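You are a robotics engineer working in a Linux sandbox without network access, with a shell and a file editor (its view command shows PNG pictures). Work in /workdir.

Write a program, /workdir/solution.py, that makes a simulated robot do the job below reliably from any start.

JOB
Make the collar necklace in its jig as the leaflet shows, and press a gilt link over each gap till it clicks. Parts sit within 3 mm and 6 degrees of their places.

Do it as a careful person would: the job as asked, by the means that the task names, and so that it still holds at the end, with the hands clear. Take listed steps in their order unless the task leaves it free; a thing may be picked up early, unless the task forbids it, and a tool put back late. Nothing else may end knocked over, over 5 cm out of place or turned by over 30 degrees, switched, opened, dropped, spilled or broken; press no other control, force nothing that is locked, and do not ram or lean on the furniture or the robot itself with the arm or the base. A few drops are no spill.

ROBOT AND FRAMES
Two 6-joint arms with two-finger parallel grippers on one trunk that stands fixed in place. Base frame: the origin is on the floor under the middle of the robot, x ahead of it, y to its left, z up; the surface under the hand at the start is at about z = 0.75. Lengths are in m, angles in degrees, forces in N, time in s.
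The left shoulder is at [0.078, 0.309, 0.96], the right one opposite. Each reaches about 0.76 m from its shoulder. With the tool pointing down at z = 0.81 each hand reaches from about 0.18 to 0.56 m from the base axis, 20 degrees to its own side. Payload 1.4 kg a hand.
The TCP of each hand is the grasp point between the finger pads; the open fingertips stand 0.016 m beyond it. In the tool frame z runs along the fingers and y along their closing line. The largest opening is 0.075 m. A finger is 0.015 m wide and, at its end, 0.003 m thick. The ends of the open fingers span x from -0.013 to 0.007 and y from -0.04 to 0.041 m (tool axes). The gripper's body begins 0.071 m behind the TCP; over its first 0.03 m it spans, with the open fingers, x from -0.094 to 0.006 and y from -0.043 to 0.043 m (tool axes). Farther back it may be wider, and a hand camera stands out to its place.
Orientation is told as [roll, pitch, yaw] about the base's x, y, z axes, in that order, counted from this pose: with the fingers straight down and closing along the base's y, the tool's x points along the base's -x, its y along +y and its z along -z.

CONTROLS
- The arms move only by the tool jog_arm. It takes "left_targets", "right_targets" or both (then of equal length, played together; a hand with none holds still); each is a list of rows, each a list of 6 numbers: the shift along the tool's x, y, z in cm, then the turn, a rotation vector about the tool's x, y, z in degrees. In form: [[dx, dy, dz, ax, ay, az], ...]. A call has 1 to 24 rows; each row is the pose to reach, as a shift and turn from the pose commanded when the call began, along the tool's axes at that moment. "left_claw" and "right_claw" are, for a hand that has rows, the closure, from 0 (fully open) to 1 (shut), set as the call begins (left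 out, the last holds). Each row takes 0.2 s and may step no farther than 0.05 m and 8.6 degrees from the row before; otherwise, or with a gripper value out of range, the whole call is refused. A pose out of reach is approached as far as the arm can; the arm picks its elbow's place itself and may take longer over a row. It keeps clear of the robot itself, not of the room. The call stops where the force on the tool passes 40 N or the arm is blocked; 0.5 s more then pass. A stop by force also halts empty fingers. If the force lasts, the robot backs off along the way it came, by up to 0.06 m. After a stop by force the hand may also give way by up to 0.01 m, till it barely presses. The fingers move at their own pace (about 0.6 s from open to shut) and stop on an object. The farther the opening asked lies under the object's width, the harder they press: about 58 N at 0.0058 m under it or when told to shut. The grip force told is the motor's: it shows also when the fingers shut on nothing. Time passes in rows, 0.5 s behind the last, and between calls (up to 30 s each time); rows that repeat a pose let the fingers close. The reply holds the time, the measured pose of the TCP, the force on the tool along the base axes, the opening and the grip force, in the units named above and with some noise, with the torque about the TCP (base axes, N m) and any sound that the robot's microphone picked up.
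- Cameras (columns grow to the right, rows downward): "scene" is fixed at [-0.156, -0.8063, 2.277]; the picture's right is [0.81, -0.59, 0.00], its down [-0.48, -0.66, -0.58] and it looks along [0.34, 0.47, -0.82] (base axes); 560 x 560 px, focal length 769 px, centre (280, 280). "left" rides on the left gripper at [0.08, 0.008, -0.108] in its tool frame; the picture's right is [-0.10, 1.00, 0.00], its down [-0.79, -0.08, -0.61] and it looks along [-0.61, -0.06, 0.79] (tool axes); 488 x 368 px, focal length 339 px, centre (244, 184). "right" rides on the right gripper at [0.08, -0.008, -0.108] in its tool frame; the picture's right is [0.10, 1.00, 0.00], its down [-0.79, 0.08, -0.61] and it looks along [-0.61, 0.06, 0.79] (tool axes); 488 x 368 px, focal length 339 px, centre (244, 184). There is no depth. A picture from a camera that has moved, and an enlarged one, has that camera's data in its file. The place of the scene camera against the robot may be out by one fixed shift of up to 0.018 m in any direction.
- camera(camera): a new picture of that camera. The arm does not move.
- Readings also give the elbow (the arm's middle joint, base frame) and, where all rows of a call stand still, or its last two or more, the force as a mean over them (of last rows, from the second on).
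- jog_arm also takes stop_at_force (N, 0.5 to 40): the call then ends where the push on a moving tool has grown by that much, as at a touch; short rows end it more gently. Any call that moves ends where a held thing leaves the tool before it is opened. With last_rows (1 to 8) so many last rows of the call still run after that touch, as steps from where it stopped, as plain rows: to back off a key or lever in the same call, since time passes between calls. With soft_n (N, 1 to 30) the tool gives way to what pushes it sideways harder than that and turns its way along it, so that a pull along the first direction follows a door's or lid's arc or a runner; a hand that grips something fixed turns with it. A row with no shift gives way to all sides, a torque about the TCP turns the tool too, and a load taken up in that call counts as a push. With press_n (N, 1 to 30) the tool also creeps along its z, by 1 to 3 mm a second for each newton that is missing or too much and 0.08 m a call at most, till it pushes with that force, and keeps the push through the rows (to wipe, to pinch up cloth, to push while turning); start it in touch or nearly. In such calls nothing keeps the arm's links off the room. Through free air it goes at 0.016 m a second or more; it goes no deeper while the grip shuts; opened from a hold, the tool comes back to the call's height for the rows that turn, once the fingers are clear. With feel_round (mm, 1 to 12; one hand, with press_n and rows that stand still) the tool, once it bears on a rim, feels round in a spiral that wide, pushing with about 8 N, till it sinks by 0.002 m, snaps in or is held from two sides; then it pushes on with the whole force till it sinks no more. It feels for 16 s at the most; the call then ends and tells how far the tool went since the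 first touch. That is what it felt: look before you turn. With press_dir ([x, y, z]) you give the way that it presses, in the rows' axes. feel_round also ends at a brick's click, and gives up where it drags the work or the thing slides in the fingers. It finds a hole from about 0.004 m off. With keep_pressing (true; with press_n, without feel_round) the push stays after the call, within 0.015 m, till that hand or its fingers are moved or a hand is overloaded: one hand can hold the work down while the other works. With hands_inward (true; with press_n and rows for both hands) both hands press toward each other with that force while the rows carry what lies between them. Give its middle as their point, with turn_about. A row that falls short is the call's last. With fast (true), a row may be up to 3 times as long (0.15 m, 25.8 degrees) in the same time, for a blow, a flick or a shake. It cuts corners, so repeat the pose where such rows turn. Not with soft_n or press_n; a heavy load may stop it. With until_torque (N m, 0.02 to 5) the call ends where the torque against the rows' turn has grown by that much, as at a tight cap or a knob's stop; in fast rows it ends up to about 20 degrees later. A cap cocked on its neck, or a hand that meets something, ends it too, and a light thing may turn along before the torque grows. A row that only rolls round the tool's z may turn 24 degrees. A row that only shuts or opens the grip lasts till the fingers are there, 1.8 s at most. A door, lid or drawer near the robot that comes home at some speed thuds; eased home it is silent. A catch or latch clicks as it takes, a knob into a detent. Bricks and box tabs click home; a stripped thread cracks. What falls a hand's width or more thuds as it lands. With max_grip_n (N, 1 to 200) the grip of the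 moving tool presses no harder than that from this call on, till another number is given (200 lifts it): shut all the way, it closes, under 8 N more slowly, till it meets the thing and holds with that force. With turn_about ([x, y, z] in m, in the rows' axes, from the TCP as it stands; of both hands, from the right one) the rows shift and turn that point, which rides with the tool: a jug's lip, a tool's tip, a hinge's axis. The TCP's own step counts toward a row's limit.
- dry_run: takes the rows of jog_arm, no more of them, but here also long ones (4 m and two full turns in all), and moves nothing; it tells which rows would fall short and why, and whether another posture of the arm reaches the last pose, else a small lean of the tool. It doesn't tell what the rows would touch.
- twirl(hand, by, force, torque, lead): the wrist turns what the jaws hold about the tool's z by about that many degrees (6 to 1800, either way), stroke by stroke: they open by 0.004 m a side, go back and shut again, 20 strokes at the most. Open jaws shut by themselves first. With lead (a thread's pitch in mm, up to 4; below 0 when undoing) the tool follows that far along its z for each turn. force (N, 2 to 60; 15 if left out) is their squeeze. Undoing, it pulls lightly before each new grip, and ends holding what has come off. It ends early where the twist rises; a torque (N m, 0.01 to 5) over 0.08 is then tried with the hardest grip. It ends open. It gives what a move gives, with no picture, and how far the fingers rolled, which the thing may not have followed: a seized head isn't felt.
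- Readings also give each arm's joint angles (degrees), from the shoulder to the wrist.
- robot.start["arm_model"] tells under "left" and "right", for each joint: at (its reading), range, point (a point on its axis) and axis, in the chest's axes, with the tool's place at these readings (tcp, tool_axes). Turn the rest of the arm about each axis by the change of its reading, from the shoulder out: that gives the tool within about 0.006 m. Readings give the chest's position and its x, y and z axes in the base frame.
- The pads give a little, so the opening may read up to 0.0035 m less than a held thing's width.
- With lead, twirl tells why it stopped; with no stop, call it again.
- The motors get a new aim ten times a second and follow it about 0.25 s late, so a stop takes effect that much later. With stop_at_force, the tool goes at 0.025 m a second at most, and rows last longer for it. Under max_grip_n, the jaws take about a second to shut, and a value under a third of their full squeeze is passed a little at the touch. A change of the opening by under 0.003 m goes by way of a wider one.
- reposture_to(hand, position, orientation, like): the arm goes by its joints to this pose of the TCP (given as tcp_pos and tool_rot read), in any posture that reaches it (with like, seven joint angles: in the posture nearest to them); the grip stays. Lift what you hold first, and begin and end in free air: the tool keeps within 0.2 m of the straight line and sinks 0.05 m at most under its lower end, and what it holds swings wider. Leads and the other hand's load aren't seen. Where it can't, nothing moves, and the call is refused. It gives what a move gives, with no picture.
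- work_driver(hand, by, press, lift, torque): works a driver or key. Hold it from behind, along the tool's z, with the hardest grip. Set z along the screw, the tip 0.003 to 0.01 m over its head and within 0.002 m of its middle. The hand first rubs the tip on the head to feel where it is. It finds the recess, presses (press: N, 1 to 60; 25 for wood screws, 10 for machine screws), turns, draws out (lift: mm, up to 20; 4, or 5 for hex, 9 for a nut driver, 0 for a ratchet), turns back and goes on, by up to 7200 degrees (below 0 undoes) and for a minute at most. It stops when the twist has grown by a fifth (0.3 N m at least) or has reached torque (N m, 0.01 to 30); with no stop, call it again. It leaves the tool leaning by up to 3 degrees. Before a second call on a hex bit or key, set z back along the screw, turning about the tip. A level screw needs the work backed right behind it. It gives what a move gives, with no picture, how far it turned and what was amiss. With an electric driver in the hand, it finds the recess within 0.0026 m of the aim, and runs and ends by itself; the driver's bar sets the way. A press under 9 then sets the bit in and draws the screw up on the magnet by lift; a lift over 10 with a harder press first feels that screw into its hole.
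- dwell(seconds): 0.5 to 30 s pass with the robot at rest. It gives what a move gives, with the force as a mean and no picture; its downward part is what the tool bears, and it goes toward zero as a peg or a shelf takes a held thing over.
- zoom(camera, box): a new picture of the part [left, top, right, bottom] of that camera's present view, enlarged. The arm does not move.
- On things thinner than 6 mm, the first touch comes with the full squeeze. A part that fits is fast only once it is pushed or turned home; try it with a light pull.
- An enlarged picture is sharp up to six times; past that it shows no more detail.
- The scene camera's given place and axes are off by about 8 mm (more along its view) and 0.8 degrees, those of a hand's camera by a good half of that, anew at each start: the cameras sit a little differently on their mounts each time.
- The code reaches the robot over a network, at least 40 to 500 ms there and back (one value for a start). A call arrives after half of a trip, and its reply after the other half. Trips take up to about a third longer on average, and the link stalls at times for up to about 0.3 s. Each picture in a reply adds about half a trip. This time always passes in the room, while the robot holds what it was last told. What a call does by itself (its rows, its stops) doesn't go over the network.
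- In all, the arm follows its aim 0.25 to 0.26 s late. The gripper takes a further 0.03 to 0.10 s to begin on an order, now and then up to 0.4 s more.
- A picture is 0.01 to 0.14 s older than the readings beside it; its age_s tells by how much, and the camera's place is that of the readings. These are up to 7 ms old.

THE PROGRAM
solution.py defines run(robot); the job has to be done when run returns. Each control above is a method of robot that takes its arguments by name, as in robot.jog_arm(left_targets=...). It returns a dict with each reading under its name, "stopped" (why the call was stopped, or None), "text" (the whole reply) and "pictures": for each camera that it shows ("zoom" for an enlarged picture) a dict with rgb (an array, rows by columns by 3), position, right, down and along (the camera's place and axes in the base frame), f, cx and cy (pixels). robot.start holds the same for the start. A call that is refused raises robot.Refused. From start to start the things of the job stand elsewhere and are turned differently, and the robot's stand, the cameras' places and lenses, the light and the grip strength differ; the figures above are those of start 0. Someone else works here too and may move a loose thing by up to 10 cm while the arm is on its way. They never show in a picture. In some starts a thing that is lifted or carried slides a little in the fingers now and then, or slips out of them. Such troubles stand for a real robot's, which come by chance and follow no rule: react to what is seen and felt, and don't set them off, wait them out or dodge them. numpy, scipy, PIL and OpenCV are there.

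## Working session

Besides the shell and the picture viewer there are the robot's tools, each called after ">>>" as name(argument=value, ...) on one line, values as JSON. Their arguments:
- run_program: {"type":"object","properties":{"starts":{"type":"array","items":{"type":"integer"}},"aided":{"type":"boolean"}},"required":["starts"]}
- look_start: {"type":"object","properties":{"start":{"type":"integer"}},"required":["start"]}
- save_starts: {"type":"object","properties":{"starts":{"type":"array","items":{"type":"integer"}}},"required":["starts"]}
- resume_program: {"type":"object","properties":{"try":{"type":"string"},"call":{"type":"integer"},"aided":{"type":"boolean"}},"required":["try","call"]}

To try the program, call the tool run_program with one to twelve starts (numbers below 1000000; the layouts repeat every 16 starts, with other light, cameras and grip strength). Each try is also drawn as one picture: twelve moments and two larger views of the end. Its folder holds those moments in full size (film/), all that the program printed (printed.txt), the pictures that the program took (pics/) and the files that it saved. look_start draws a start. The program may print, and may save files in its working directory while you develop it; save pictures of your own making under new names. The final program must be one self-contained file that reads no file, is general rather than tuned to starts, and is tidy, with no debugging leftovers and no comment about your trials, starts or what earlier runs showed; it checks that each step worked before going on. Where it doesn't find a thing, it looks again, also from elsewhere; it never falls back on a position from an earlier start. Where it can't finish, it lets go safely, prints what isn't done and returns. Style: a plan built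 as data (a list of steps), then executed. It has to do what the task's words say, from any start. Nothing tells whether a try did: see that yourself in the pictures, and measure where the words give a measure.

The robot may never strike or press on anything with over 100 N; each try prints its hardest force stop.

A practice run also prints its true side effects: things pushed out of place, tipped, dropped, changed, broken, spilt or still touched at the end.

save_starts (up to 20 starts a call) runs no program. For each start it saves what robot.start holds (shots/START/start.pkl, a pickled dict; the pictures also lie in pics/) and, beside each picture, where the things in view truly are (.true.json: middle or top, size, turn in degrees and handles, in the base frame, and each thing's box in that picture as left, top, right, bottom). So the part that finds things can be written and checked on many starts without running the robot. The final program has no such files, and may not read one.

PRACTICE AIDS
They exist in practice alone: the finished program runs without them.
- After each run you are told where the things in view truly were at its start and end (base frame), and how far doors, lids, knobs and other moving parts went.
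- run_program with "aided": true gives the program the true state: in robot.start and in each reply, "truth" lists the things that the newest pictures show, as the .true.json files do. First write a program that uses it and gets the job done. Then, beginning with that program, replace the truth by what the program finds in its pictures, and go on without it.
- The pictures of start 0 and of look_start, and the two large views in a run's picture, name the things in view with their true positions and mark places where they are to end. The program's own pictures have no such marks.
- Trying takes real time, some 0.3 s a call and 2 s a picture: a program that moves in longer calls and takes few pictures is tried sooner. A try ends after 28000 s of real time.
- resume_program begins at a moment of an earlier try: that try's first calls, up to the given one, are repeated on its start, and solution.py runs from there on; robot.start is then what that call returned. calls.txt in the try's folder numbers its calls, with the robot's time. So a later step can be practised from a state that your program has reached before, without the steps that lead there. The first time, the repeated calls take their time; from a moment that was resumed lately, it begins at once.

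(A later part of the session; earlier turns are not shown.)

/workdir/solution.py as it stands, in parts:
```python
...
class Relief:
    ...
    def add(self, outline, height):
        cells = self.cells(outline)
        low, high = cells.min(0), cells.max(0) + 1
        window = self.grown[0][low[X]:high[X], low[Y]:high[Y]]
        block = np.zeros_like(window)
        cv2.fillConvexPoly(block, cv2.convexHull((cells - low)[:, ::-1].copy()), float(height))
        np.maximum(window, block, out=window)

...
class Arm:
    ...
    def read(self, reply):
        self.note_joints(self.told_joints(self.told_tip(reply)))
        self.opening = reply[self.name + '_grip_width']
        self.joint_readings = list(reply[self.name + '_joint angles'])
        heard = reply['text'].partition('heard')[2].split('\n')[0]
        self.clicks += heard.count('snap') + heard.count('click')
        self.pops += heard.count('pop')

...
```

```bash
cd /workdir && sed -n 790,1130p solution.py
```

```text
TAMPS = together([grasps_across(shift(z=LINK_SIZE[Z] / 2 + 3 * MM) @ turn(Z, yaw * DEG), 0.0, [pitch], -pitch / 5,
                                np.array([(5.5, 0, 0)])) for yaw in range(0, 180, 15) for pitch in range(-45, -4, 5)])


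# ------------------------------------------------------------------------------------------ an arm

# How an arm truly stands: its base in the work frame, errors of its joint readings, its give under
# its own weight, and the turn of its camera about the tip.
Errors = namedtuple('Errors', 'base joints sag camera')
ERROR_DOUBT = Errors(spread((300, 300, 12), (1, 1, 10)), np.r_[0.01, [2.5] * 5] * DEG,
                     np.array([0.1, 0.3, 0.3, 0.3, 0.3]) * DEG, np.full(3, 0.5 * DEG))
FRICTION = np.array([0.1, 0.32, 0.12, 0.18, 0.16, 0.18]) * DEG  # how far the joints stop short of their aim
STIFFNESS = np.array([80, 80, 80, 10, 10, 10])  # of the joints, in N m a radian
BACKLASH = 0.13 * DEG  # of the first joint
GRIP_FORCE, UNLIMITED_GRIP = 25, 200
SQUEEZE = 3.5 * MM  # how far under a part's width the jaws are told to close at first
ANCHOR = np.array([0.4, 0.3, 0.96])  # where the left hand's place is read truly when it points down


class Arm:
    """Moves one arm by poses in the work frame and takes its camera's pictures."""

    def __init__(self, robot, name, side):
        self.robot, self.name, self.side = robot, name, side
        self.told_base = shift(0.06, 0.3 * side, 0.96)
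        self.errors = Errors(*(np.zeros_like(doubt) for doubt in ERROR_DOUBT))
        self.robot_place = None
        self.sightings = []  # of the jig: the posture, the jig's pose in the camera and how firm that is
        self.balance = np.ones(3)
        self.slack = 0.0
        self.clicks = self.pops = 0  # how often a link was heard to go home, and to come out again
        self.joints = self.aim = self.told_joints(self.told_tip(robot.start))
        self.read(robot.start)
        self.whole_view = robot.start['pictures'][name]
        self.mount = self.told_mount = inv(self.told_tip(robot.start)) @ self.told_camera(self.whole_view)

    # -- readings

    def told_tip(self, reply):
        tcp = shift(*reply[self.name + '_tcp_pos'])
        tcp[:3, :3] = Rotation.from_euler('xyz', reply[self.name + '_tool_rot'], degrees=True).as_matrix()
        return tcp @ turn(Y, np.pi) @ TIP_FROM_TCP

    @staticmethod
    def told_camera(picture):
        pose = shift(*picture['position'])
        pose[:3, :3] = Rotation.from_matrix(np.c_[picture['right'], picture['down'], picture['along']]).as_matrix()
        return pose

    def told_joints(self, tip):
        return arm_joints(inv(self.told_base) @ tip)

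    def note_joints(self, joints):
        self.slack = np.clip(self.slack + joints[0] - self.joints[0], -BACKLASH, BACKLASH)
        self.joints = joints

    def read(self, reply):
        self.note_joints(self.told_joints(self.told_tip(reply)))
        self.opening = reply[self.name + '_grip_width']
        self.joint_readings = list(reply[self.name + '_joint angles'])
        heard = reply['text'].partition('heard')[2].split('\n')[0]
        self.clicks += heard.count('snap') + heard.count('click')
        self.pops += heard.count('pop')

    # -- the calibrated model

    @property
    def base(self):
        return nudged(self.told_base, self.errors.base)

    @property
    def posture(self):
        """The joint readings without the backlash."""
        return self.joints - np.eye(6)[0] * self.slack

    @property
    def tip(self):
        return self.tip_at(self.posture)

    @property
    def camera_mount(self):
        return nudged(np.eye(4), np.r_[0, 0, 0, self.errors.camera]) @ self.mount

    @property
    def anchor(self):
        """Where in the work frame the hand is when it is at the place at which its reading is true."""
        posture = self.told_joints(shift(*ANCHOR * [1, self.side, 1]) @ turn(Y, np.pi) @ TIP_FROM_TCP)
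        return (self.tip_at(posture) @ inv(TIP_FROM_TCP))[:2, 3]

    def sag_at(self, joints):
        return np.insert(self.errors.sag * gravity_torques(joints), 0, 0, axis=-1)

    def tip_at(self, joints):
        return self.base @ arm_frames(joints + self.errors.joints + self.sag_at(joints))[-1]

    def joints_for(self, tips):
        joints = arm_joints(inv(self.base) @ tips, JOINT_LOW[2] + self.errors.joints[2]) - self.errors.joints
        return joints - self.sag_at(joints)

    def ease(self, tips):
        """How far the joints, as read and in truth, stay from their limits; below zero a pose is out of reach."""
        joints = arm_joints(inv(self.base) @ tips)[None] - self.errors.joints
        if self.robot_place is not None:
            joints = np.array([joints[0], arm_joints(inv(self.robot_place @ self.told_base) @ tips)])
        margins = np.minimum(joints - JOINT_LOW, JOINT_HIGH - joints).min(-1)
        inward = INWARD_SWING + self.side * joints[..., 0]
        bent = 2 * DEG + 0.35 * (joints[..., 2] - JOINT_LOW[2])
        return np.min([margins, inward, bent], axis=(0, 1))

    def trunk_gap(self, tips, opening):
        """How far the hand is from where the robot will not let it go."""
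        hand = carried(self.told_base @ arm_frames(self.joints_for(tips))[-1], hand_points(opening))
        from_beam = norm((abs(hand - BEAM_MIDDLE) - BEAM_SIZE / 2).clip(0), axis=-1) - 0.012
        from_shoulder = norm(hand[..., :2] - self.told_base[:2, 3], axis=-1) - 0.045
        return np.minimum(from_beam, from_shoulder).min(-1)

    def body_gap(self, relief, tips, opening):
        """How far the arm is from the things on the table, or the hand from the trunk."""
        forearm = carried(self.base, arm_points(arm_joints(inv(self.base) @ tips)))
        return np.minimum(self.trunk_gap(tips, opening), relief.gap(forearm, 4).min(-1))

    def lifted(self, tip, lift):
        """A pose shifted by the vector lift, and on ahead if that brings the hand too near the trunk."""
        tip = shift(*lift) @ tip
        return shift(max(8 * MM - self.trunk_gap(tip, max(self.opening, 0.04)), 0)) @ tip

    def note_sighting(self, shot, fit):
        """Keeps a fit of the jig for the calibration, if it is a good one; tells whether it is."""
        good = fit.matched > max(50, 0.5 * fit.in_sight)
        if good:
            self.sightings.append((shot.posture, inv(shot.pose) @ fit.pose, fit.stiffness))
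        return good

    def calibrate(self):
        """Fits the arm's errors to its sightings, discounting those that disagree with the rest."""
        postures, seen, firmness = (np.array(column) for column in zip(*self.sightings))
        doubt = np.concatenate(ERROR_DOUBT)
        weights = np.linalg.cholesky(inv(inv(firmness) + np.diag(spread(0.3, 0.06) ** 2)))

        def misfits(scaled):
            self.errors = Errors(*np.split(scaled * doubt, np.cumsum([len(d) for d in ERROR_DOUBT])[:-1]))
            misses = motion_between(JIG, self.tip_at(postures) @ self.camera_mount @ seen)
            return np.einsum('si,sij->sj', misses, weights)

        best, trust = np.concatenate(self.errors) / doubt, 1
        for _ in range(5):
            best = least_squares(lambda scaled: np.append(trust * misfits(scaled), scaled), best, max_nfev=10).x
            sizes = norm(misfits(best), axis=1, keepdims=True)
            trust = 1 / (1 + (sizes / max(2 * np.median(sizes), 3)) ** 2)

    # -- motion

    def play(self, postures, opening=None, **options):
        """Runs through a list of postures; tells whether the robot let it run to the end."""
        if opening is not None:
            options[self.name + '_claw'] = float(np.clip(1 - opening / WIDEST, 0, 1))
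        for first in range(0, len(postures), 24):
            chunk = np.array([self.aim, *postures[first:first + 24]])
            tcps = arm_frames(chunk)[-1] @ inv(TIP_FROM_TCP)
            rows = motion_between(np.eye(4), inv(tcps[0]) @ tcps[1:]) / spread(10, 1)
            reply = self.robot.jog_arm(**{self.name + '_targets': rows.tolist()}, **options)
            self.read(reply)
            if reply['stopped'] or 'commanded pose is now' in reply['text']:
                self.aim = self.joints
                return False
            self.aim = chunk[-1]
            if 'out of reach' in reply['text'] or abs(self.aim - self.joints).max() > 9 * DEG:
                self.take_up_aim()
                return False
        return True

    def take_up_aim(self):
        """Makes the arm's present pose its commanded one, which drifts in the course of many relative moves."""
        self.aim = self.joints
        tcp = self.told_base @ arm_frames(self.aim)[-1] @ inv(TIP_FROM_TCP) @ turn(Y, np.pi)
        angles = Rotation.from_matrix(tcp[:3, :3]).as_euler('xyz', degrees=True)
        with contextlib.suppress(self.robot.Refused):
            self.read(self.robot.reposture_to(hand=self.name, position=tcp[:3, 3].tolist(), orientation=angles.tolist(),
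                                              like=self.joint_readings))

    def sweep(self, path, pace=1.0, opening=None):
        """Follows a finely divided path of postures, starting and ending gently."""
        tips = arm_frames(path)[-1]
        steps = motion_between(tips[:-1], tips[1:])
        effort = np.maximum(norm(steps[:, :3], axis=1) / 0.044, norm(steps[:, 3:], axis=1) / (7.8 * DEG))
        progress = np.r_[0, np.cumsum(np.maximum(effort, abs(np.diff(path, axis=0)).max(1) / (12 * DEG)))]
        rows = np.arange(int(progress[-1] / pace) + 3)
        marks = np.cumsum(np.minimum(np.minimum(rows, rows[::-1]) + 1, 3))
        postures = np.array([np.interp(marks / marks[-1] * progress[-1], progress, q) for q in path.T]).T
        if not self.play([*postures, postures[-1]], opening):
            raise Setback(f'the {self.name} arm was stopped on its way')

    def travel(self, goal, relief, opening=None, load=None):
        """Goes to a posture by the smallest detour that clears everything; load: points of a held part."""
        sunk = -hand_gap(relief, self.tip, self.opening, 4)
        if sunk > 0:
            self.rise(min(sunk + 0.01, 0.05))
        part = np.linspace(0, 1, 61)[:, None]
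        hump = np.minimum(5 * np.minimum(part, 1 - part), 1)
        openings = {self.opening, self.opening if opening is None else opening}
        best, best_path = -np.inf, None
        for lift, fold in itertools.product((0, 2, 4, 7, 11, 16, 24, 35), (0, 0.8, -0.6)):
            path = self.aim + (goal - self.aim) * part + hump * lift * DEG * np.array([0, -1, fold, 0, 0, 0])
            tips = self.tip_at(path)
            gaps = [self.body_gap(relief, tips, max(openings))] + [hand_gap(relief, tips, o, 4) for o in openings]
            if load is not None:
                gaps.append(relief.gap(carried(tips, load), 4).min(-1))
            gap = np.min(gaps, axis=0)
            from_ends = [norm(tips[:, :3, 3] - tips[end, :3, 3], axis=1) for end in (0, -1)]
            wanted = np.minimum(gap[0] + 0.1 * from_ends[0], gap[-1] + 0.1 * from_ends[1]).clip(None, 0.018)
            spare = (gap - wanted).min()
            if spare > best:
                best, best_path = spare, path
            if spare > -2 * MM:
                break
        self.sweep(best_path, 1.0 if load is None else 0.8, opening)

    def straight_to(self, tip, step):
        """The aims that take the hand straight to a pose: they lie ahead of it by the joints' friction."""
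        start = self.tip
        motion = motion_between(start, tip)
        count = max(2, int(np.ceil(max(norm(motion[:3]) / step, norm(motion[3:]) / (4 * DEG)))))
        postures = self.joints_for(np.array([nudged(start, motion * (k + 1) / count) for k in range(count)]))
        way = ((postures - self.posture) / (0.1 * DEG)).clip(-1, 1)
        postures[:, 0] += way[:, 0] * BACKLASH + (1 - abs(way[:, 0])) * self.slack
        return postures + way * FRICTION

    def slide(self, tip, step=5 * MM, bias=0.0):
        """Goes straight to a pose; tells whether it ran freely."""
        return self.play(self.straight_to(tip, step) + bias)

    def settle(self, tip, level_mm=0.7, height_mm=1.0, tries=8):
        """Corrects the hand's place until it is within the tolerances; tells whether it got there."""
        bias = np.zeros(6)
        for attempt in range(tries + 1):
            miss = (tip[:3, 3] - self.tip[:3, 3]) / MM
            if norm(miss[:2]) < level_mm and abs(miss[Z]) < height_mm:
                return True
            if attempt == tries or not self.slide(tip, bias=bias):
                return False
            bias += (0.35 * (self.joints_for(tip) - self.posture)).clip(-0.1 * DEG, 0.1 * DEG)

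    def wiggle_down(self, tip, sway):
        """Lowers the hand to a pose while it swings to and fro by the vector sway, and a little across that."""
        part = np.linspace(0, 1, 25)[1:, None]
        swing = np.sin(6 * np.pi * part) * sway + 0.3 * np.cos(6 * np.pi * part) * np.cross(sway, UP)
        offsets = swing * np.interp(part, (0, 0.1, 0.7, 0.95), (0, 1, 1, 0)) + (1 - part) * UP * (self.tip - tip)[Z, 3]
        postures = self.joints_for(shift(*offsets.T) @ tip)
        way = (np.diff(postures, axis=0, prepend=[self.posture]) / (0.1 * DEG)).clip(-1, 1)
        self.play(postures + way * (FRICTION + np.eye(6)[0] * BACKLASH))

    def rise(self, height):
        goal = self.lifted(self.tip, height * UP)
        if not (self.slide(goal, 6 * MM) or self.slide(goal, 6 * MM)):
            raise Setback(f'the {self.name} hand cannot be lifted')

    def push(self, tip, forces):
        """Aims so far off a pose that the soft arm, held there, pushes with each of the forces in turn."""
        posture = self.joints_for(tip)
        levers = (self.tip_at(posture + MM * np.eye(6)) - self.tip_at(posture))[:, :3, 3] / MM
        self.play(posture + np.array(forces) @ levers.T / STIFFNESS)

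    def ease_off(self):
        """Takes back a push slowly, so that the arm does not spring up."""
        self.play(self.joints + np.outer(np.linspace(0.92, 0, 9) ** 2, self.aim - self.joints))

    def set_jaws(self, opening, **options):
        self.play([self.joints] * 3, opening, **options)

    def pluck(self, width, tip):
        """Closes on a part and at once lifts it to a pose, shoulder first, so as not to rub what it lies on."""
        braced = self.joints - 2 * FRICTION * np.eye(6)[1]
        self.play([self.aim, braced, *self.straight_to(tip, 8 * MM)], width - SQUEEZE, max_grip_n=UNLIMITED_GRIP)
        self.set_jaws(0.0, max_grip_n=GRIP_FORCE)

    # -- pictures

    def shoot(self, point=None, width=0.1):
        """A picture: the whole view, or enlarged to so many metres round a point."""
        if point is None:
            reply, distance = self.robot.camera(camera=self.name), np.inf
        else:
            whole = self.whole_view
            *aside, distance = carried(inv(self.tip @ self.camera_mount), point[None])[0]
            size, scale = np.array(whole['rgb'].shape[1::-1]), whole['f'] / distance
            half = size / 2 * np.clip(width * scale / size[0], 0.2, 0.95)
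            middle = np.clip(np.array(aside) * scale + [whole['cx'], whole['cy']], half, size - half)
            reply = self.robot.zoom(camera=self.name, box=[int(v) for v in np.r_[middle - half, middle + half]])
        picture, = reply['pictures'].values()
        self.note_joints(self.told_joints(self.told_camera(picture) @ inv(self.told_mount)))
        shot = Shot(picture, self.posture, self.tip, self.camera_mount, self.opening, self.balance)
        if self.robot_place is not None:
            beam = carried(self.robot_place, BEAM_COVER)
            seen = carried(inv(shot.pose), beam)
            in_the_way = (abs(seen[:, :2]).max(1) < 4 * seen[:, Z]) & (seen[:, Z] < distance)
            if in_the_way.any():
                shot.blank(beam[in_the_way])
        return shot

    def viewpoints(self, point, relief, distances, slants, rolls=(0,), above=0.3, room=0.02):
        """Free poses that show a point beyond the fingertips, with the direction from it to the camera."""
        bearing, slant, roll, distance = grid(np.arange(-180, 180, 15), slants, rolls, distances)
        cameras = (shift(*point) @ turn(Z, (bearing + 90) * DEG) @ turn(X, np.pi - slant * DEG)
                   @ turn(Z, roll * DEG) @ shift(z=-distance) @ turn(X, -above))
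        tips = cameras @ inv(self.camera_mount)
        tips = tips[self.ease(tips) > 2 * DEG]
        gaps = [self.body_gap(relief, tips, WIDEST)] + [hand_gap(relief, tips, o, 4) for o in (0, WIDEST)]
        tips = tips[np.min(gaps, axis=0) > room]
        return tips, (tips @ self.camera_mount)[:, :3, 3] - point


# ------------------------------------------------------------------------- getting to know the bench

class Part:
    """A plaque or link that has been found; bearing is that of its seat, once it sits there."""

    def __init__(self, kind, pose, bearing=None):
        self.kind, self.pose, self.bearing = kind, pose, bearing

    @property
    def place(self):
        return self.pose[:3, 3]

    @property
    def bottom(self):
        return np.vstack(self.solids)[:, Z].min()

    @property
    def solids(self):
        return [carried(self.pose, solid) for solid in SHAPES[self.kind].solids]

    def covers(self, point):
        outline = cv2.convexHull(np.float32(self.solids[0][:, :2] / MM))
        return cv2.pointPolygonTest(outline, tuple(point[:2] / MM), True) > -6


KIT = Counter(step.kind for step in PLAN if step.kind)
SEARCH_AREAS = (lattice(-0.2, 0.19, -0.46, 0.42), lattice(0.23, -0.21, 0.46, -0.54))  # each in the order of search
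ROOM_TINT, WOOD_TINT = (1.045, 1, 0.87), (1.11, 1, 0.77)  # what each camera's colours are balanced to
LEAFLET = np.array([(x, y, z) for x, z in ((0.137, 0.76), (0.29, 1.02)) for y in (-0.185, 0.245)])
```

```bash
cd /workdir && sed -n 1380,1843p solution.py
```

```text
        ease = arm.ease(low_and_high).min(0)
        tight, loose = (np.minimum(hand_gap(relief, tips, width, margin), hand_gap(relief, tips, width + spare, margin))
                        for margin in (1, 4))
        room = arm.body_gap(relief, low_and_high, width + spare)
        cost = ramp(tight, 2 * MM, 0) + 1.5 * ramp(loose, 0, -2 * MM) + 1.5 * ramp(ease, 15 * DEG, 3 * DEG)
        cost += 25 * ramp(tight, 0.5 * MM, -MM) + 25 * ramp(room, 0.012, 0).mean(0) + grasps.cost[grasp] / 2
        costs[pose, grasp] = np.where((tight > -MM) & (room[0] > 2 * MM) & (ease > 3 * DEG), cost, np.inf)
    return costs


def seating_costs(arm, kind, seats, relief):
    """As access_costs(); a link is best held with its pegs in view, a plaque with no finger beside a neighbour."""
    tips = GRASPS[kind].tip
    lean = np.arcsin(tips[:, Z, X].clip(-1, 1)) / DEG + (22 if kind == 'link' else 5)
    crowding = 0 if kind == 'link' else 8 * abs(tips[:, X, Y])
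    return access_costs(arm, GRASPS[kind], seats, relief, RELEASE_SPARE) + (lean / 20) ** 2 + crowding


def thinned(poses, distance):
    kept = []
    for pose in poses:
        if all(norm(pose[:2, 3] - other[:2, 3]) > distance for other in kept):
            kept.append(pose)
    return np.array(kept).reshape(-1, 4, 4)


def stopovers(part, relief):
    """Ways to put a part down on a free place: the poses it rests in, and those to let it go in, with their risks."""
    kind, upended = part.kind, abs(part.pose[Z, X]) > 0.5
    x, y = grid((-0.135, -0.1, -0.07, 0, 0.07), np.outer(np.arange(0.11, 0.34, 0.025), (1, -1)).ravel())
    places = np.r_[JIG[None][:kind != 'link'], shift(x, y, BOARD_Z)]
    room = 28 if kind == 'link' else 42

    def crowding(poses):
        distances = norm(poses[:, None, :3, 3] - np.reshape(relief.loose, (-1, 3)), axis=2).min(1, initial=1)
        return 4 * ramp(distances / MM, room + 35, room + 10)

    places = places[relief.gap(places[:, :3, 3], room) > -MM]
    places = thinned(places[np.argsort(crowding(places) > 1, kind='stable')], 0.09)
    places = (places[:, None] @ turn(Z, np.arange(0, 360, 30) * DEG)).reshape(-1, 4, 4)
    faces = {90: (0, 12, 22), -90: (0, -12, -22), 180: (0,)} if kind == 'link' else {0: (0, -10, 10, -20, 20)}
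    for roll, leans in faces.items():
        ways = [(lying(kind, roll + lean), (lean / 15) ** 2) for lean in leans]
        if upended:  # it is left to fall over; from its pegs it falls on to a side
            ways += [(lying(kind, start, rise), 3 if start == roll else 6) for start in {roll, 0} for rise in (-45, 45)]
        yield places @ lying(kind, roll), [(places @ way, risk + crowding(places)) for way, risk in ways]
    if kind == 'link':
        slots = shift(*grid(SLOT_XS, np.arange(SLOT_YS[0] + 0.02, SLOT_YS[1] - 0.019, 0.01)), RAIL_Z)
        ends = carried(slots, np.array([(0, -0.012, 0), (0, 0.012, 0)]))
        slots = thinned(slots[relief.gap(ends, 16).min(1) > -MM], 0.055)
        slots = (slots[:, None] @ shift(z=LINK_SIZE[Z] / 2) @ turn(Z, [np.pi / 2, -np.pi / 2])).reshape(-1, 4, 4)
        yield slots, [(slots @ shift(z=-6 * MM) @ turn(X, lean * DEG) @ shift(z=9 * MM),
                       (lean / 16) ** 2 + crowding(slots)) for lean in range(-30, 31, 10)]


def direct_move(arms, part, seat, relief, penalties):
    """The cheapest way to take a part straight to its seat; also the costs of its two halves for each arm and grasp."""
    seats = seat @ turn(Z, [0, np.pi] if part.kind == 'link' else [0])
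    picks = np.array([[access_costs(arm, GRASPS[part.kind], part.pose[None], relief, spare)[0] + rank for arm in arms]
                      for rank, spare in enumerate(SPARES)]) + penalties
    puts = np.array([seating_costs(arm, part.kind, seats, relief) for arm in arms]).swapaxes(0, 1)
    return cheapest_move(arms, part, picks, puts, seats, True), picks, puts.min(0)


def cheapest_move(arms, part, picks, puts, goals, final):
    total = picks.min(0) + puts.min(0)
    arm, grasp = np.unravel_index(total.argmin(), total.shape)
    return Move(total.min(), part, arms[arm], grasp, SPARES[picks[:, arm, grasp].argmin()],
                goals[puts[:, arm, grasp].argmin()], final)


def next_move(arms, part, seat, relief, penalties):
    """The first move of the cheapest way to a part's seat, with up to four stopovers."""
    direct, picks, onward = direct_move(arms, part, seat, relief, penalties)
    if direct.cost < REGRASP_COST:
        return direct

    def costs(poses, spare):
        return np.stack([access_costs(arm, GRASPS[part.kind], poses, relief, spare) for arm in arms], 1)

    goals, puts, retakes = [], [], []
    for rests, releases in stopovers(part, relief):
        retake = costs(rests, SPARES[0])
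        for poses, risk in releases:
            goals.append(poses)
            puts.append(costs(poses, RELEASE_SPARE) + risk[:, None, None] + REGRASP_COST)
            retakes.append(retake)
    goals, puts, retakes = (np.concatenate(column) for column in (goals, puts, retakes))
    if not len(goals):
        return direct
    for _ in range(4):
        by_stopover = puts + (retakes + onward).min((1, 2), keepdims=True)
        onward = np.minimum(onward, by_stopover.min(0))
    return min(direct, cheapest_move(arms, part, picks, by_stopover, goals, False), key=lambda move: move.cost)


# ------------------------------------------------------------------------------------ doing the work

TRIES = 8
# Tries at a link's holes: how far ahead to aim, and how near its seat the link has to sink before it is pressed.
PEG_TRIES = np.array([(0, 4.9), (2, 4.9), (-2, 4.9), (0.7, 5.1), (-0.7, 5.1), (-2.5, 5.6), (2.5, 5.6)]) * MM


class Job(Bench):
    """The actions of the plan."""

    def __init__(self, robot):
        super().__init__(robot)
        self.troubles = (Setback, robot.Refused, ValueError, cv2.error)
        self.held = None  # the part in the active hand, with its pose in the tip's frame
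        self.taken = None  # its pose there when it was taken, or when it was last seen to have slid
        self.last_move = None
        self.penalties = {kind: np.zeros((2, len(grasps.tip))) for kind, grasps in GRASPS.items()}

    def loose(self, kind):
        """The known parts of a kind that are not yet seated, the last seen first."""
        return [part for part in reversed(self.parts) if part.kind == kind and part.bearing is None]

    def seated(self, bearing):
        return next((part for part in self.parts if part.bearing == bearing), None)

    @property
    def clicks(self):
        return sum(arm.clicks for arm in self.arms)

    @property
    def fast_links(self):
        return self.clicks - sum(arm.pops for arm in self.arms)

    # -- taking and putting down

    def choose(self, kind, bearing):
        """The next move toward a seat; a part that lies loose on the jig is dealt with first."""
        goal = seat_of(kind, bearing) @ toe_in(kind)
        lengthwise = GRASPS[kind].width > 1.5 * SHAPES[kind].size[Y]

        def plan(planner, part, skew=0.0):
            penalties = self.penalties[kind] + np.where(lengthwise & (skew != 0), np.inf, 0)
            return planner(self.arms, Part(kind, yawed(part.pose, skew)), goal, self.relief(part), penalties)

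        parts = sorted(self.loose(kind), key=lambda p: (norm(p.place[:2]) > JIG_RADIUS, plan(direct_move, p)[0].cost))
        for skew, part in itertools.product(np.array([0, 15, -15, 30, -30, 45, -45]) * DEG, parts):
            move = plan(next_move, part, skew)._replace(part=part, skew=skew)
            if np.isfinite(move.cost):
                return move
        for part in self.loose(kind):
            self.forget(part)
        raise Setback('no such part was found within reach')

    def pick(self, move):
        """Looks at the part once more from just above it, takes it and checks how it sits in the fingers."""
        arm, part = move.arm, move.part
        grasp, width, _ = (column[move.grasp] for column in GRASPS[part.kind])
        tip, self.last_move = yawed(part.pose, move.skew) @ grasp, move
        up = unit(UP - tip[:3, Y] * tip[Z, Y])
        self.take_turn(arm)
        arm.calibrate()
        arm.take_up_aim()
        arm.travel(arm.joints_for(arm.lifted(tip, HOVER * up)), self.airspace(), width + move.spare)
        shot = arm.shoot(part.place, 0.12)
        self.forget(part)
        self.discount_known([shot])
        doubt, hidden = spread((3, 3, 1), (0.3, 0.3, 3)), self.relief().hides
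        fit = max((fit_part(part.kind, part.pose, doubt, [shot], reaches, hidden) for reaches in (NEAR, AROUND)),
                  key=lambda f: f.share)
        if fit.share < 0.55:
            raise Setback('the part is no longer where it was')
        part.pose = yawed(fit.pose, move.skew)
        tip = part.pose @ grasp
        arm.settle(shift(*up * 0.012) @ tip, move.spare / MM / 6, 3, tries=4)
        arm.settle(tip, 1.3, 0.8)
        if norm(motion_between(tip, arm.tip)[:3]) > 3 * MM:
            raise Setback('something keeps the fingers from the part')
        self.taken = inv(arm.tip) @ part.pose
        self.taken[Y, 3] = inv(grasp)[Y, 3]
        arm.pluck(width, arm.lifted(tip, HOVER * up))
        self.held = Part(part.kind, self.taken)
        if abs(arm.opening - width) > 4.5 * MM:
            raise Setback('the fingers did not close on the part as meant')
        self.check_hold(0.1)

    def check_hold(self, width):
        """Measures how the held part sits in the fingers; gives the picture, with the part blanked."""
        arm, kind, before = self.active, self.held.kind, self.taken
        if arm.opening < 4 * MM:
            raise Setback('the part has slipped out of the fingers')
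        shot = arm.shoot((arm.tip @ before)[:3, 3], width)
        views = [shot.seen_from(shot.tip)]
        fit = fit_part(kind, before, spread((1, 0.5, 1), (1, 2, 1)), views, NEAR)

        def merit(slid):
            return slid.share - 0.22 - 0.3 * norm(motion_between(before, slid.pose)[3:])

        if fit.share < 0.78:  # it may have slid, or turned between the pads
            guesses = turn(Y, np.array([0, -15, 15, -35, 35]) * DEG) @ before
            doubt = spread((3, 0.5, 3), (1, 5, 1))
            slid = max((fit_part(kind, guess, doubt, views, FAR) for guess in guesses), key=merit)
            if merit(slid) > fit.share:
                fit, self.taken = slid, slid.pose
        if fit.share < 0.3:
            raise Setback('the part is not seen in the fingers')
        self.held.pose = fit.pose
        shot.blank(*Part(kind, shot.tip @ fit.pose).solids)
        return shot

    def tip_for(self, goal):
        """The hand's pose that puts the held part at a goal, a little tilted if the hand cannot be there otherwise."""
        arm, relief, middle = self.active, self.relief(), shift(*self.held.place)
        for tilt in np.array([0, 2, -2, 4, -4, 6, -6]) * DEG:
            tip = goal @ inv(self.held.pose) @ middle @ turn(Y, tilt) @ inv(middle)
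            gap = min(hand_gap(relief, tip, arm.opening, 0), arm.body_gap(relief, tip, arm.opening))
            if arm.ease(tip) > 0 and gap > -2.5 * MM:
                return tip
        raise Setback('the part has slid too far in the fingers')

    def carry_over(self, tip):
        arm = self.active
        arm.travel(arm.joints_for(arm.lifted(tip, HOVER * UP)), self.airspace(), load=np.vstack(self.held.solids))

    def let_go(self):
        """Eases off, opens as wide as there is room for and lifts the hand."""
        arm, relief = self.active, self.relief()
        arm.ease_off()
        roomy = hand_gap(relief, shift(z=MM) @ arm.tip, arm.opening + SPARES[0], 1) > 0
        arm.set_jaws(arm.opening + (SPARES[0] if roomy else RELEASE_SPARE))
        self.held = None
        self.hints.append(arm.tip[:2, 3])
        arm.rise(HOVER)

    def put_aside(self, move):
        """Puts the held part down with the hand turned as planned, and sees how it has come to lie."""
        arm, goal, meant = self.active, move.goal, Part(self.held.kind, move.goal)
        planned = goal @ GRASPS[meant.kind].tip[move.grasp]
        self.carry_over(planned)
        with contextlib.suppress(Setback):
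            self.check_hold(0.1)
        actual = Part(meant.kind, planned @ self.held.pose)
        tip = shift(*(meant.place - actual.place)[:2], meant.bottom - actual.bottom) @ planned
        between_rails = self.ground.height(meant.place, 4) - meant.bottom > 3 * MM
        arm.settle(shift(z=9 * MM) @ tip, 0.8, 1.5)
        if meant.kind == 'link' and goal[Z, Z] > 0.7 and between_rails:
            arm.wiggle_down(shift(z=-MM) @ tip, 3 * MM * np.cross(goal[:3, X], UP))
        else:
            arm.slide(shift(z=-MM) @ tip, 2 * MM)
        self.let_go()
        self.examine(meant.kind, meant.place)

    def put_down_here(self):
        """Lowers the held part on to whatever is under it."""
        arm, relief = self.active, self.relief()
        under_part = relief.gap(carried(arm.tip, np.vstack(self.held.solids))).min()
        arm.slide(shift(z=-min(under_part, hand_gap(relief, arm.tip, arm.opening, 1))) @ arm.tip)
        self.let_go()

    def fetch(self, kind, bearing):
        """Brings a part over its seat, taking it anew on the way if the hand cannot seat it otherwise."""
        for _ in range(8):
            if self.missing() - self.unfound and self.hints:
                self.search(self.hints[-1] + lattice(-0.1, 0.1, -0.1, 0.1))
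            if self.missing() - self.unfound or not self.loose(kind):
                self.survey()
            self.hints = []
            move = self.choose(kind, bearing)
            self.pick(move)
            if move.final:
                self.carry_over(self.tip_for(move.goal))
                return move.goal
            self.put_aside(move)
        raise Setback('the part could not be turned the right way')

    # -- seating

    def jig_in(self, shot, least_share=0.35):
        """The shift and turn by which a shot shows the jig, with its plaques, away from where it is thought to be."""
        relief, plaques = self.relief(), [part for part in self.parts if part.bearing in POCKETS]

        def find_edges(shot, pose, reach):
            def hidden(test):
                return lambda points, eye: test(carried(JIG @ inv(pose), points), eye)

            found = [rim_edges(shot, pose, reach, hidden(relief.hides))]
            for part in plaques:
                local = inv(JIG) @ part.pose
                edges = outline_edges(shot, pose @ local, reach, part.kind, SHAPES[part.kind],
                                      hidden(relief.hides_in_pocket))
                found.append(edges._replace(points=carried(local, edges.points)))
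            return Edges(*(np.concatenate(column) for column in zip(*found)))

        fit = refine(JIG, spread((2, 2, 1), (0.2, 0.2, 0.5)), [shot], find_edges, (5, 3, 2, 1.2, 1))
        if fit.share < least_share:
            raise Setback('the jig is not seen where it should be')
        self.active.note_sighting(shot, fit)
        return fit.pose @ inv(JIG)

    def jig_views(self, point, width=0.22):
        return [shot.seen_from(self.jig_in(shot, 0)) for shot in self.close_ups(point, width)]

    def line_up(self, goal, way_in):
        """Brings the held part to the start of its way in, by a picture; gives the hand's pose at the end of it."""
        arm = self.active
        arm.slide(shift(*way_in[:2], HOVER) @ goal @ inv(self.held.pose))
        tip = self.jig_in(self.check_hold(0.18)) @ self.tip_for(goal)
        arm.settle(shift(*way_in) @ tip, 0.8, 1.2)
        return tip

    def sits(self, kind, bearing, shots):
        """Whether shots show a part in its seat, and the fit that says so."""
        seat, corners = seat_of(kind, bearing), SHAPES[kind].solids[0]
        fit = fit_part(kind, seat, spread(3, 5), shots, hidden=self.relief(self.seated(bearing)).hides_in_pocket)
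        out_by = norm(carried(fit.pose, corners) - carried(seat, corners), axis=1).max()
        return fit.share > 0.5 and out_by < (3.5 if kind == 'link' else 2.2) * MM, fit

    def confirm_seat(self, kind, bearing):
        """Looks from two sides at the part that was let go at a seat, and notes where it is."""
        seat = seat_of(kind, bearing)
        sits, fit = self.sits(kind, bearing, self.jig_views(seat[:3, 3]))
        if sits:
            self.parts.append(Part(kind, seat, bearing))
            return
        if fit.share > 0.7:
            self.parts.append(Part(kind, fit.pose))
        else:
            self.examine(kind, seat[:3, 3])
        raise Setback('the part does not sit in its place')

    def lay(self, kind, bearing):
        """Sets a plaque's inner edge down inside its pocket, slides it home and lets the outer edge fall."""
        goal, seat = self.fetch(kind, bearing), seat_of(kind, bearing)
        arm, sideways, outward = self.active, seat[:3, X], seat[:3, Y]
        tip = self.line_up(goal, 4 * MM * outward + [0, 0, 5 * MM])
        arm.slide(shift(*4 * MM * outward[:2], -2.5 * MM) @ tip, 2 * MM)
        shove = np.outer([0, 0, 0.2, 0.2, -0.2, -0.2, 0, 0], sideways) - np.outer([0, 0.3, 0.7, 1, 1, 1, 1, 1], outward)
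        for newtons in (1.9, 3.2):
            if (tip - arm.tip)[:3, 3] @ outward < MM:
                arm.push(tip, newtons * (shove - [0, 0, 0.6]))
        self.let_go()
        self.confirm_seat(kind, bearing)

    def inspect(self):
        """Looks over all the plaques, and lays anew any that has left its pocket."""
        shots = self.jig_views(JIG[:3, 3], 0.3)
        for bearing, kind in POCKETS.items():
            if self.seated(bearing) and not self.sits(kind, bearing, shots)[0]:
                self.forget(self.seated(bearing))
                self.confirm_seat(kind, bearing)
            if not self.seated(bearing):
                self.lay(kind, bearing)

    def feel_holes(self, tip, ahead):
        """Lowers the held link, brushing its pegs lightly to and fro over the holes; gives the way left to go."""
        arm, rows = self.active, np.arange(24)
        arm.wiggle_down(shift(z=3 * MM) @ tip, 2.5 * MM * ahead)
        if arm.tip[Z, 3] - tip[Z, 3] > 4 * MM:
            sway = np.interp(rows, (0, 12, 22), (0.1, 0.7, 0))
            arm.push(shift(z=6 * MM) @ tip, np.c_[sway * np.cos(rows), sway * np.sin(rows), -0.7 - 0.04 * rows])
        return arm.tip[Z, 3] - tip[Z, 3]

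    def press_home(self, clicks):
        """Presses, harder each time, till more than so many clicks are heard; gives False if the hand skids instead."""
        arm, start = self.active, self.active.tip
        for depth in (0.02, 0.035):
            if self.clicks == clicks:
                arm.slide(shift(z=-depth) @ start, 4 * MM)
            if self.clicks == clicks and norm((arm.tip - start)[:2, 3]) > 0.21 * depth:
                arm.ease_off()
                return False
        return True

    def tamp(self, bearing):
        """Presses with the shut fingers on a link that sits in its holes."""
        seat = seat_of('link', bearing)
        costs = np.array([access_costs(arm, TAMPS, seat[None], self.relief(), 0)[0] for arm in self.arms])
        if not np.isfinite(costs.min()):
            raise Setback('neither hand can press on the link')
        which, way = np.unravel_index(costs.argmin(), costs.shape)
        arm, tip = self.arms[which], seat @ TAMPS.tip[way]
        self.take_turn(arm)
        arm.travel(arm.joints_for(shift(z=0.02) @ tip), self.airspace(), 0.0)
        arm.settle(self.jig_in(arm.shoot(seat[:3, 3], 0.18)) @ tip, 0.9, 1.5)
        self.press_home(self.clicks)
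        arm.ease_off()
        arm.rise(HOVER)

    def join(self, kind, bearing):
        """Puts a link's pegs into the holes beside a gap and presses it till it clicks."""
        if self.seated(bearing):
            return
        goal, clicks, fast = self.fetch(kind, bearing), self.clicks, self.fast_links
        ahead = unit(self.active.tip[:3, X] * [1, 1, 0])  # the way in which the camera judges worst
        for offset, entered in PEG_TRIES:
            tip = self.line_up(shift(*offset * ahead) @ goal, (0, 0, PEG_LENGTH + 2 * MM))
            if (self.feel_holes(tip, ahead) < entered or self.clicks > clicks) and self.press_home(clicks):
                break
        else:
            raise Setback('the pegs do not find the holes')
        self.let_go()
        if self.fast_links > fast:
            self.parts.append(Part(kind, seat_of(kind, bearing), bearing))
            return
        self.confirm_seat(kind, bearing)
        for _ in range(2):
            if self.fast_links <= fast:
                self.tamp(bearing)
        if self.clicks == clicks:
            self.forget(self.seated(bearing))
            self.examine(kind, goal[:3, 3])
            raise Setback('the link does not click')

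    def secure(self):
        """Presses the links again, one after the other, as long as one has been heard to come out."""
        gaps = [step.bearing for step in PLAN if step.action == 'join']
        for gap in gaps:
            if self.fast_links < len(gaps):
                self.tamp(gap)
        if self.fast_links < len(gaps):
            raise Setback('a link has come out and does not click again')

    def withdraw(self):
        self.take_turn(None)

    # -- setbacks

    def recover(self):
        """Empties the hand after a setback; a part that is still held goes back to where it came from."""
        arm, move, self.last_move = self.active, self.last_move, None
        if move:
            tips = GRASPS[move.part.kind].tip
            alike = norm((tips - tips[move.grasp])[:, :3, :3], axis=(1, 2)) < 0.15
            self.penalties[move.part.kind][self.arms.index(move.arm), alike] += 2
        if self.held:
            arm.ease_off()
            self.hints.append(arm.tip[:2, 3])
            if arm.opening < 4 * MM:
                self.held = None
            elif move:
                self.put_aside(move._replace(goal=move.part.pose))
            else:
                self.put_down_here()

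    def carry_out(self, step):
        """Tries a step until it has worked; tells whether it has."""
        for _ in range(TRIES):
            try:
                self.recover()
                getattr(self, step.action)(*(value for value in step[1:] if value is not None))
                self.last_move = None
                return True
            except self.troubles as trouble:
                print(f'{in_words(step)}: {trouble}')
        return False


def in_words(step):
    return ' '.join(str(value) for value in step if value is not None)


def run(robot):
    job = Job(robot)
    for index, step in enumerate(PLAN):
        if not job.carry_out(step):
            print('Not done:', '; '.join(in_words(undone) for undone in PLAN[index:-1]))
            job.carry_out(PLAN[-1])
            return
    print('Done: nine plaques lie in their pockets and nine links have clicked.')
```

```bash
cd /workdir && grep -n "slide(" solution.py; python3 - <<'E'
import ast,re
src=open('solution.py').read()
t=ast.parse(src)
names=set()
for n in ast.walk(t):
    if isinstance(n,(ast.FunctionDef,ast.ClassDef)): names.add(n.name)
for n in t.body:
    if isinstance(n,ast.Assign):
        for x in ast.walk(n):
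            if isinstance(x,ast.Name) and isinstance(x.ctx,ast.Store): names.add(x.id)
for n in sorted(names):
    if len(re.findall(r'\b'+n+r'\b',src))<2: print('unused',n)
E
```

```text
1017:    def slide(self, tip, step=5 * MM, bias=0.0):
1028:            if attempt == tries or not self.slide(tip, bias=bias):
1043:        if not (self.slide(goal, 6 * MM) or self.slide(goal, 6 * MM)):
1623:            arm.slide(shift(z=-MM) @ tip, 2 * MM)
1631:        arm.slide(shift(z=-min(under_part, hand_gap(relief, arm.tip, arm.opening, 1))) @ arm.tip)
1680:        arm.slide(shift(*way_in[:2], HOVER) @ goal @ inv(self.held.pose))
1710:        arm.slide(shift(*4 * MM * outward[:2], -2.5 * MM) @ tip, 2 * MM)
1742:                arm.slide(shift(z=-depth) @ start, 4 * MM)
```

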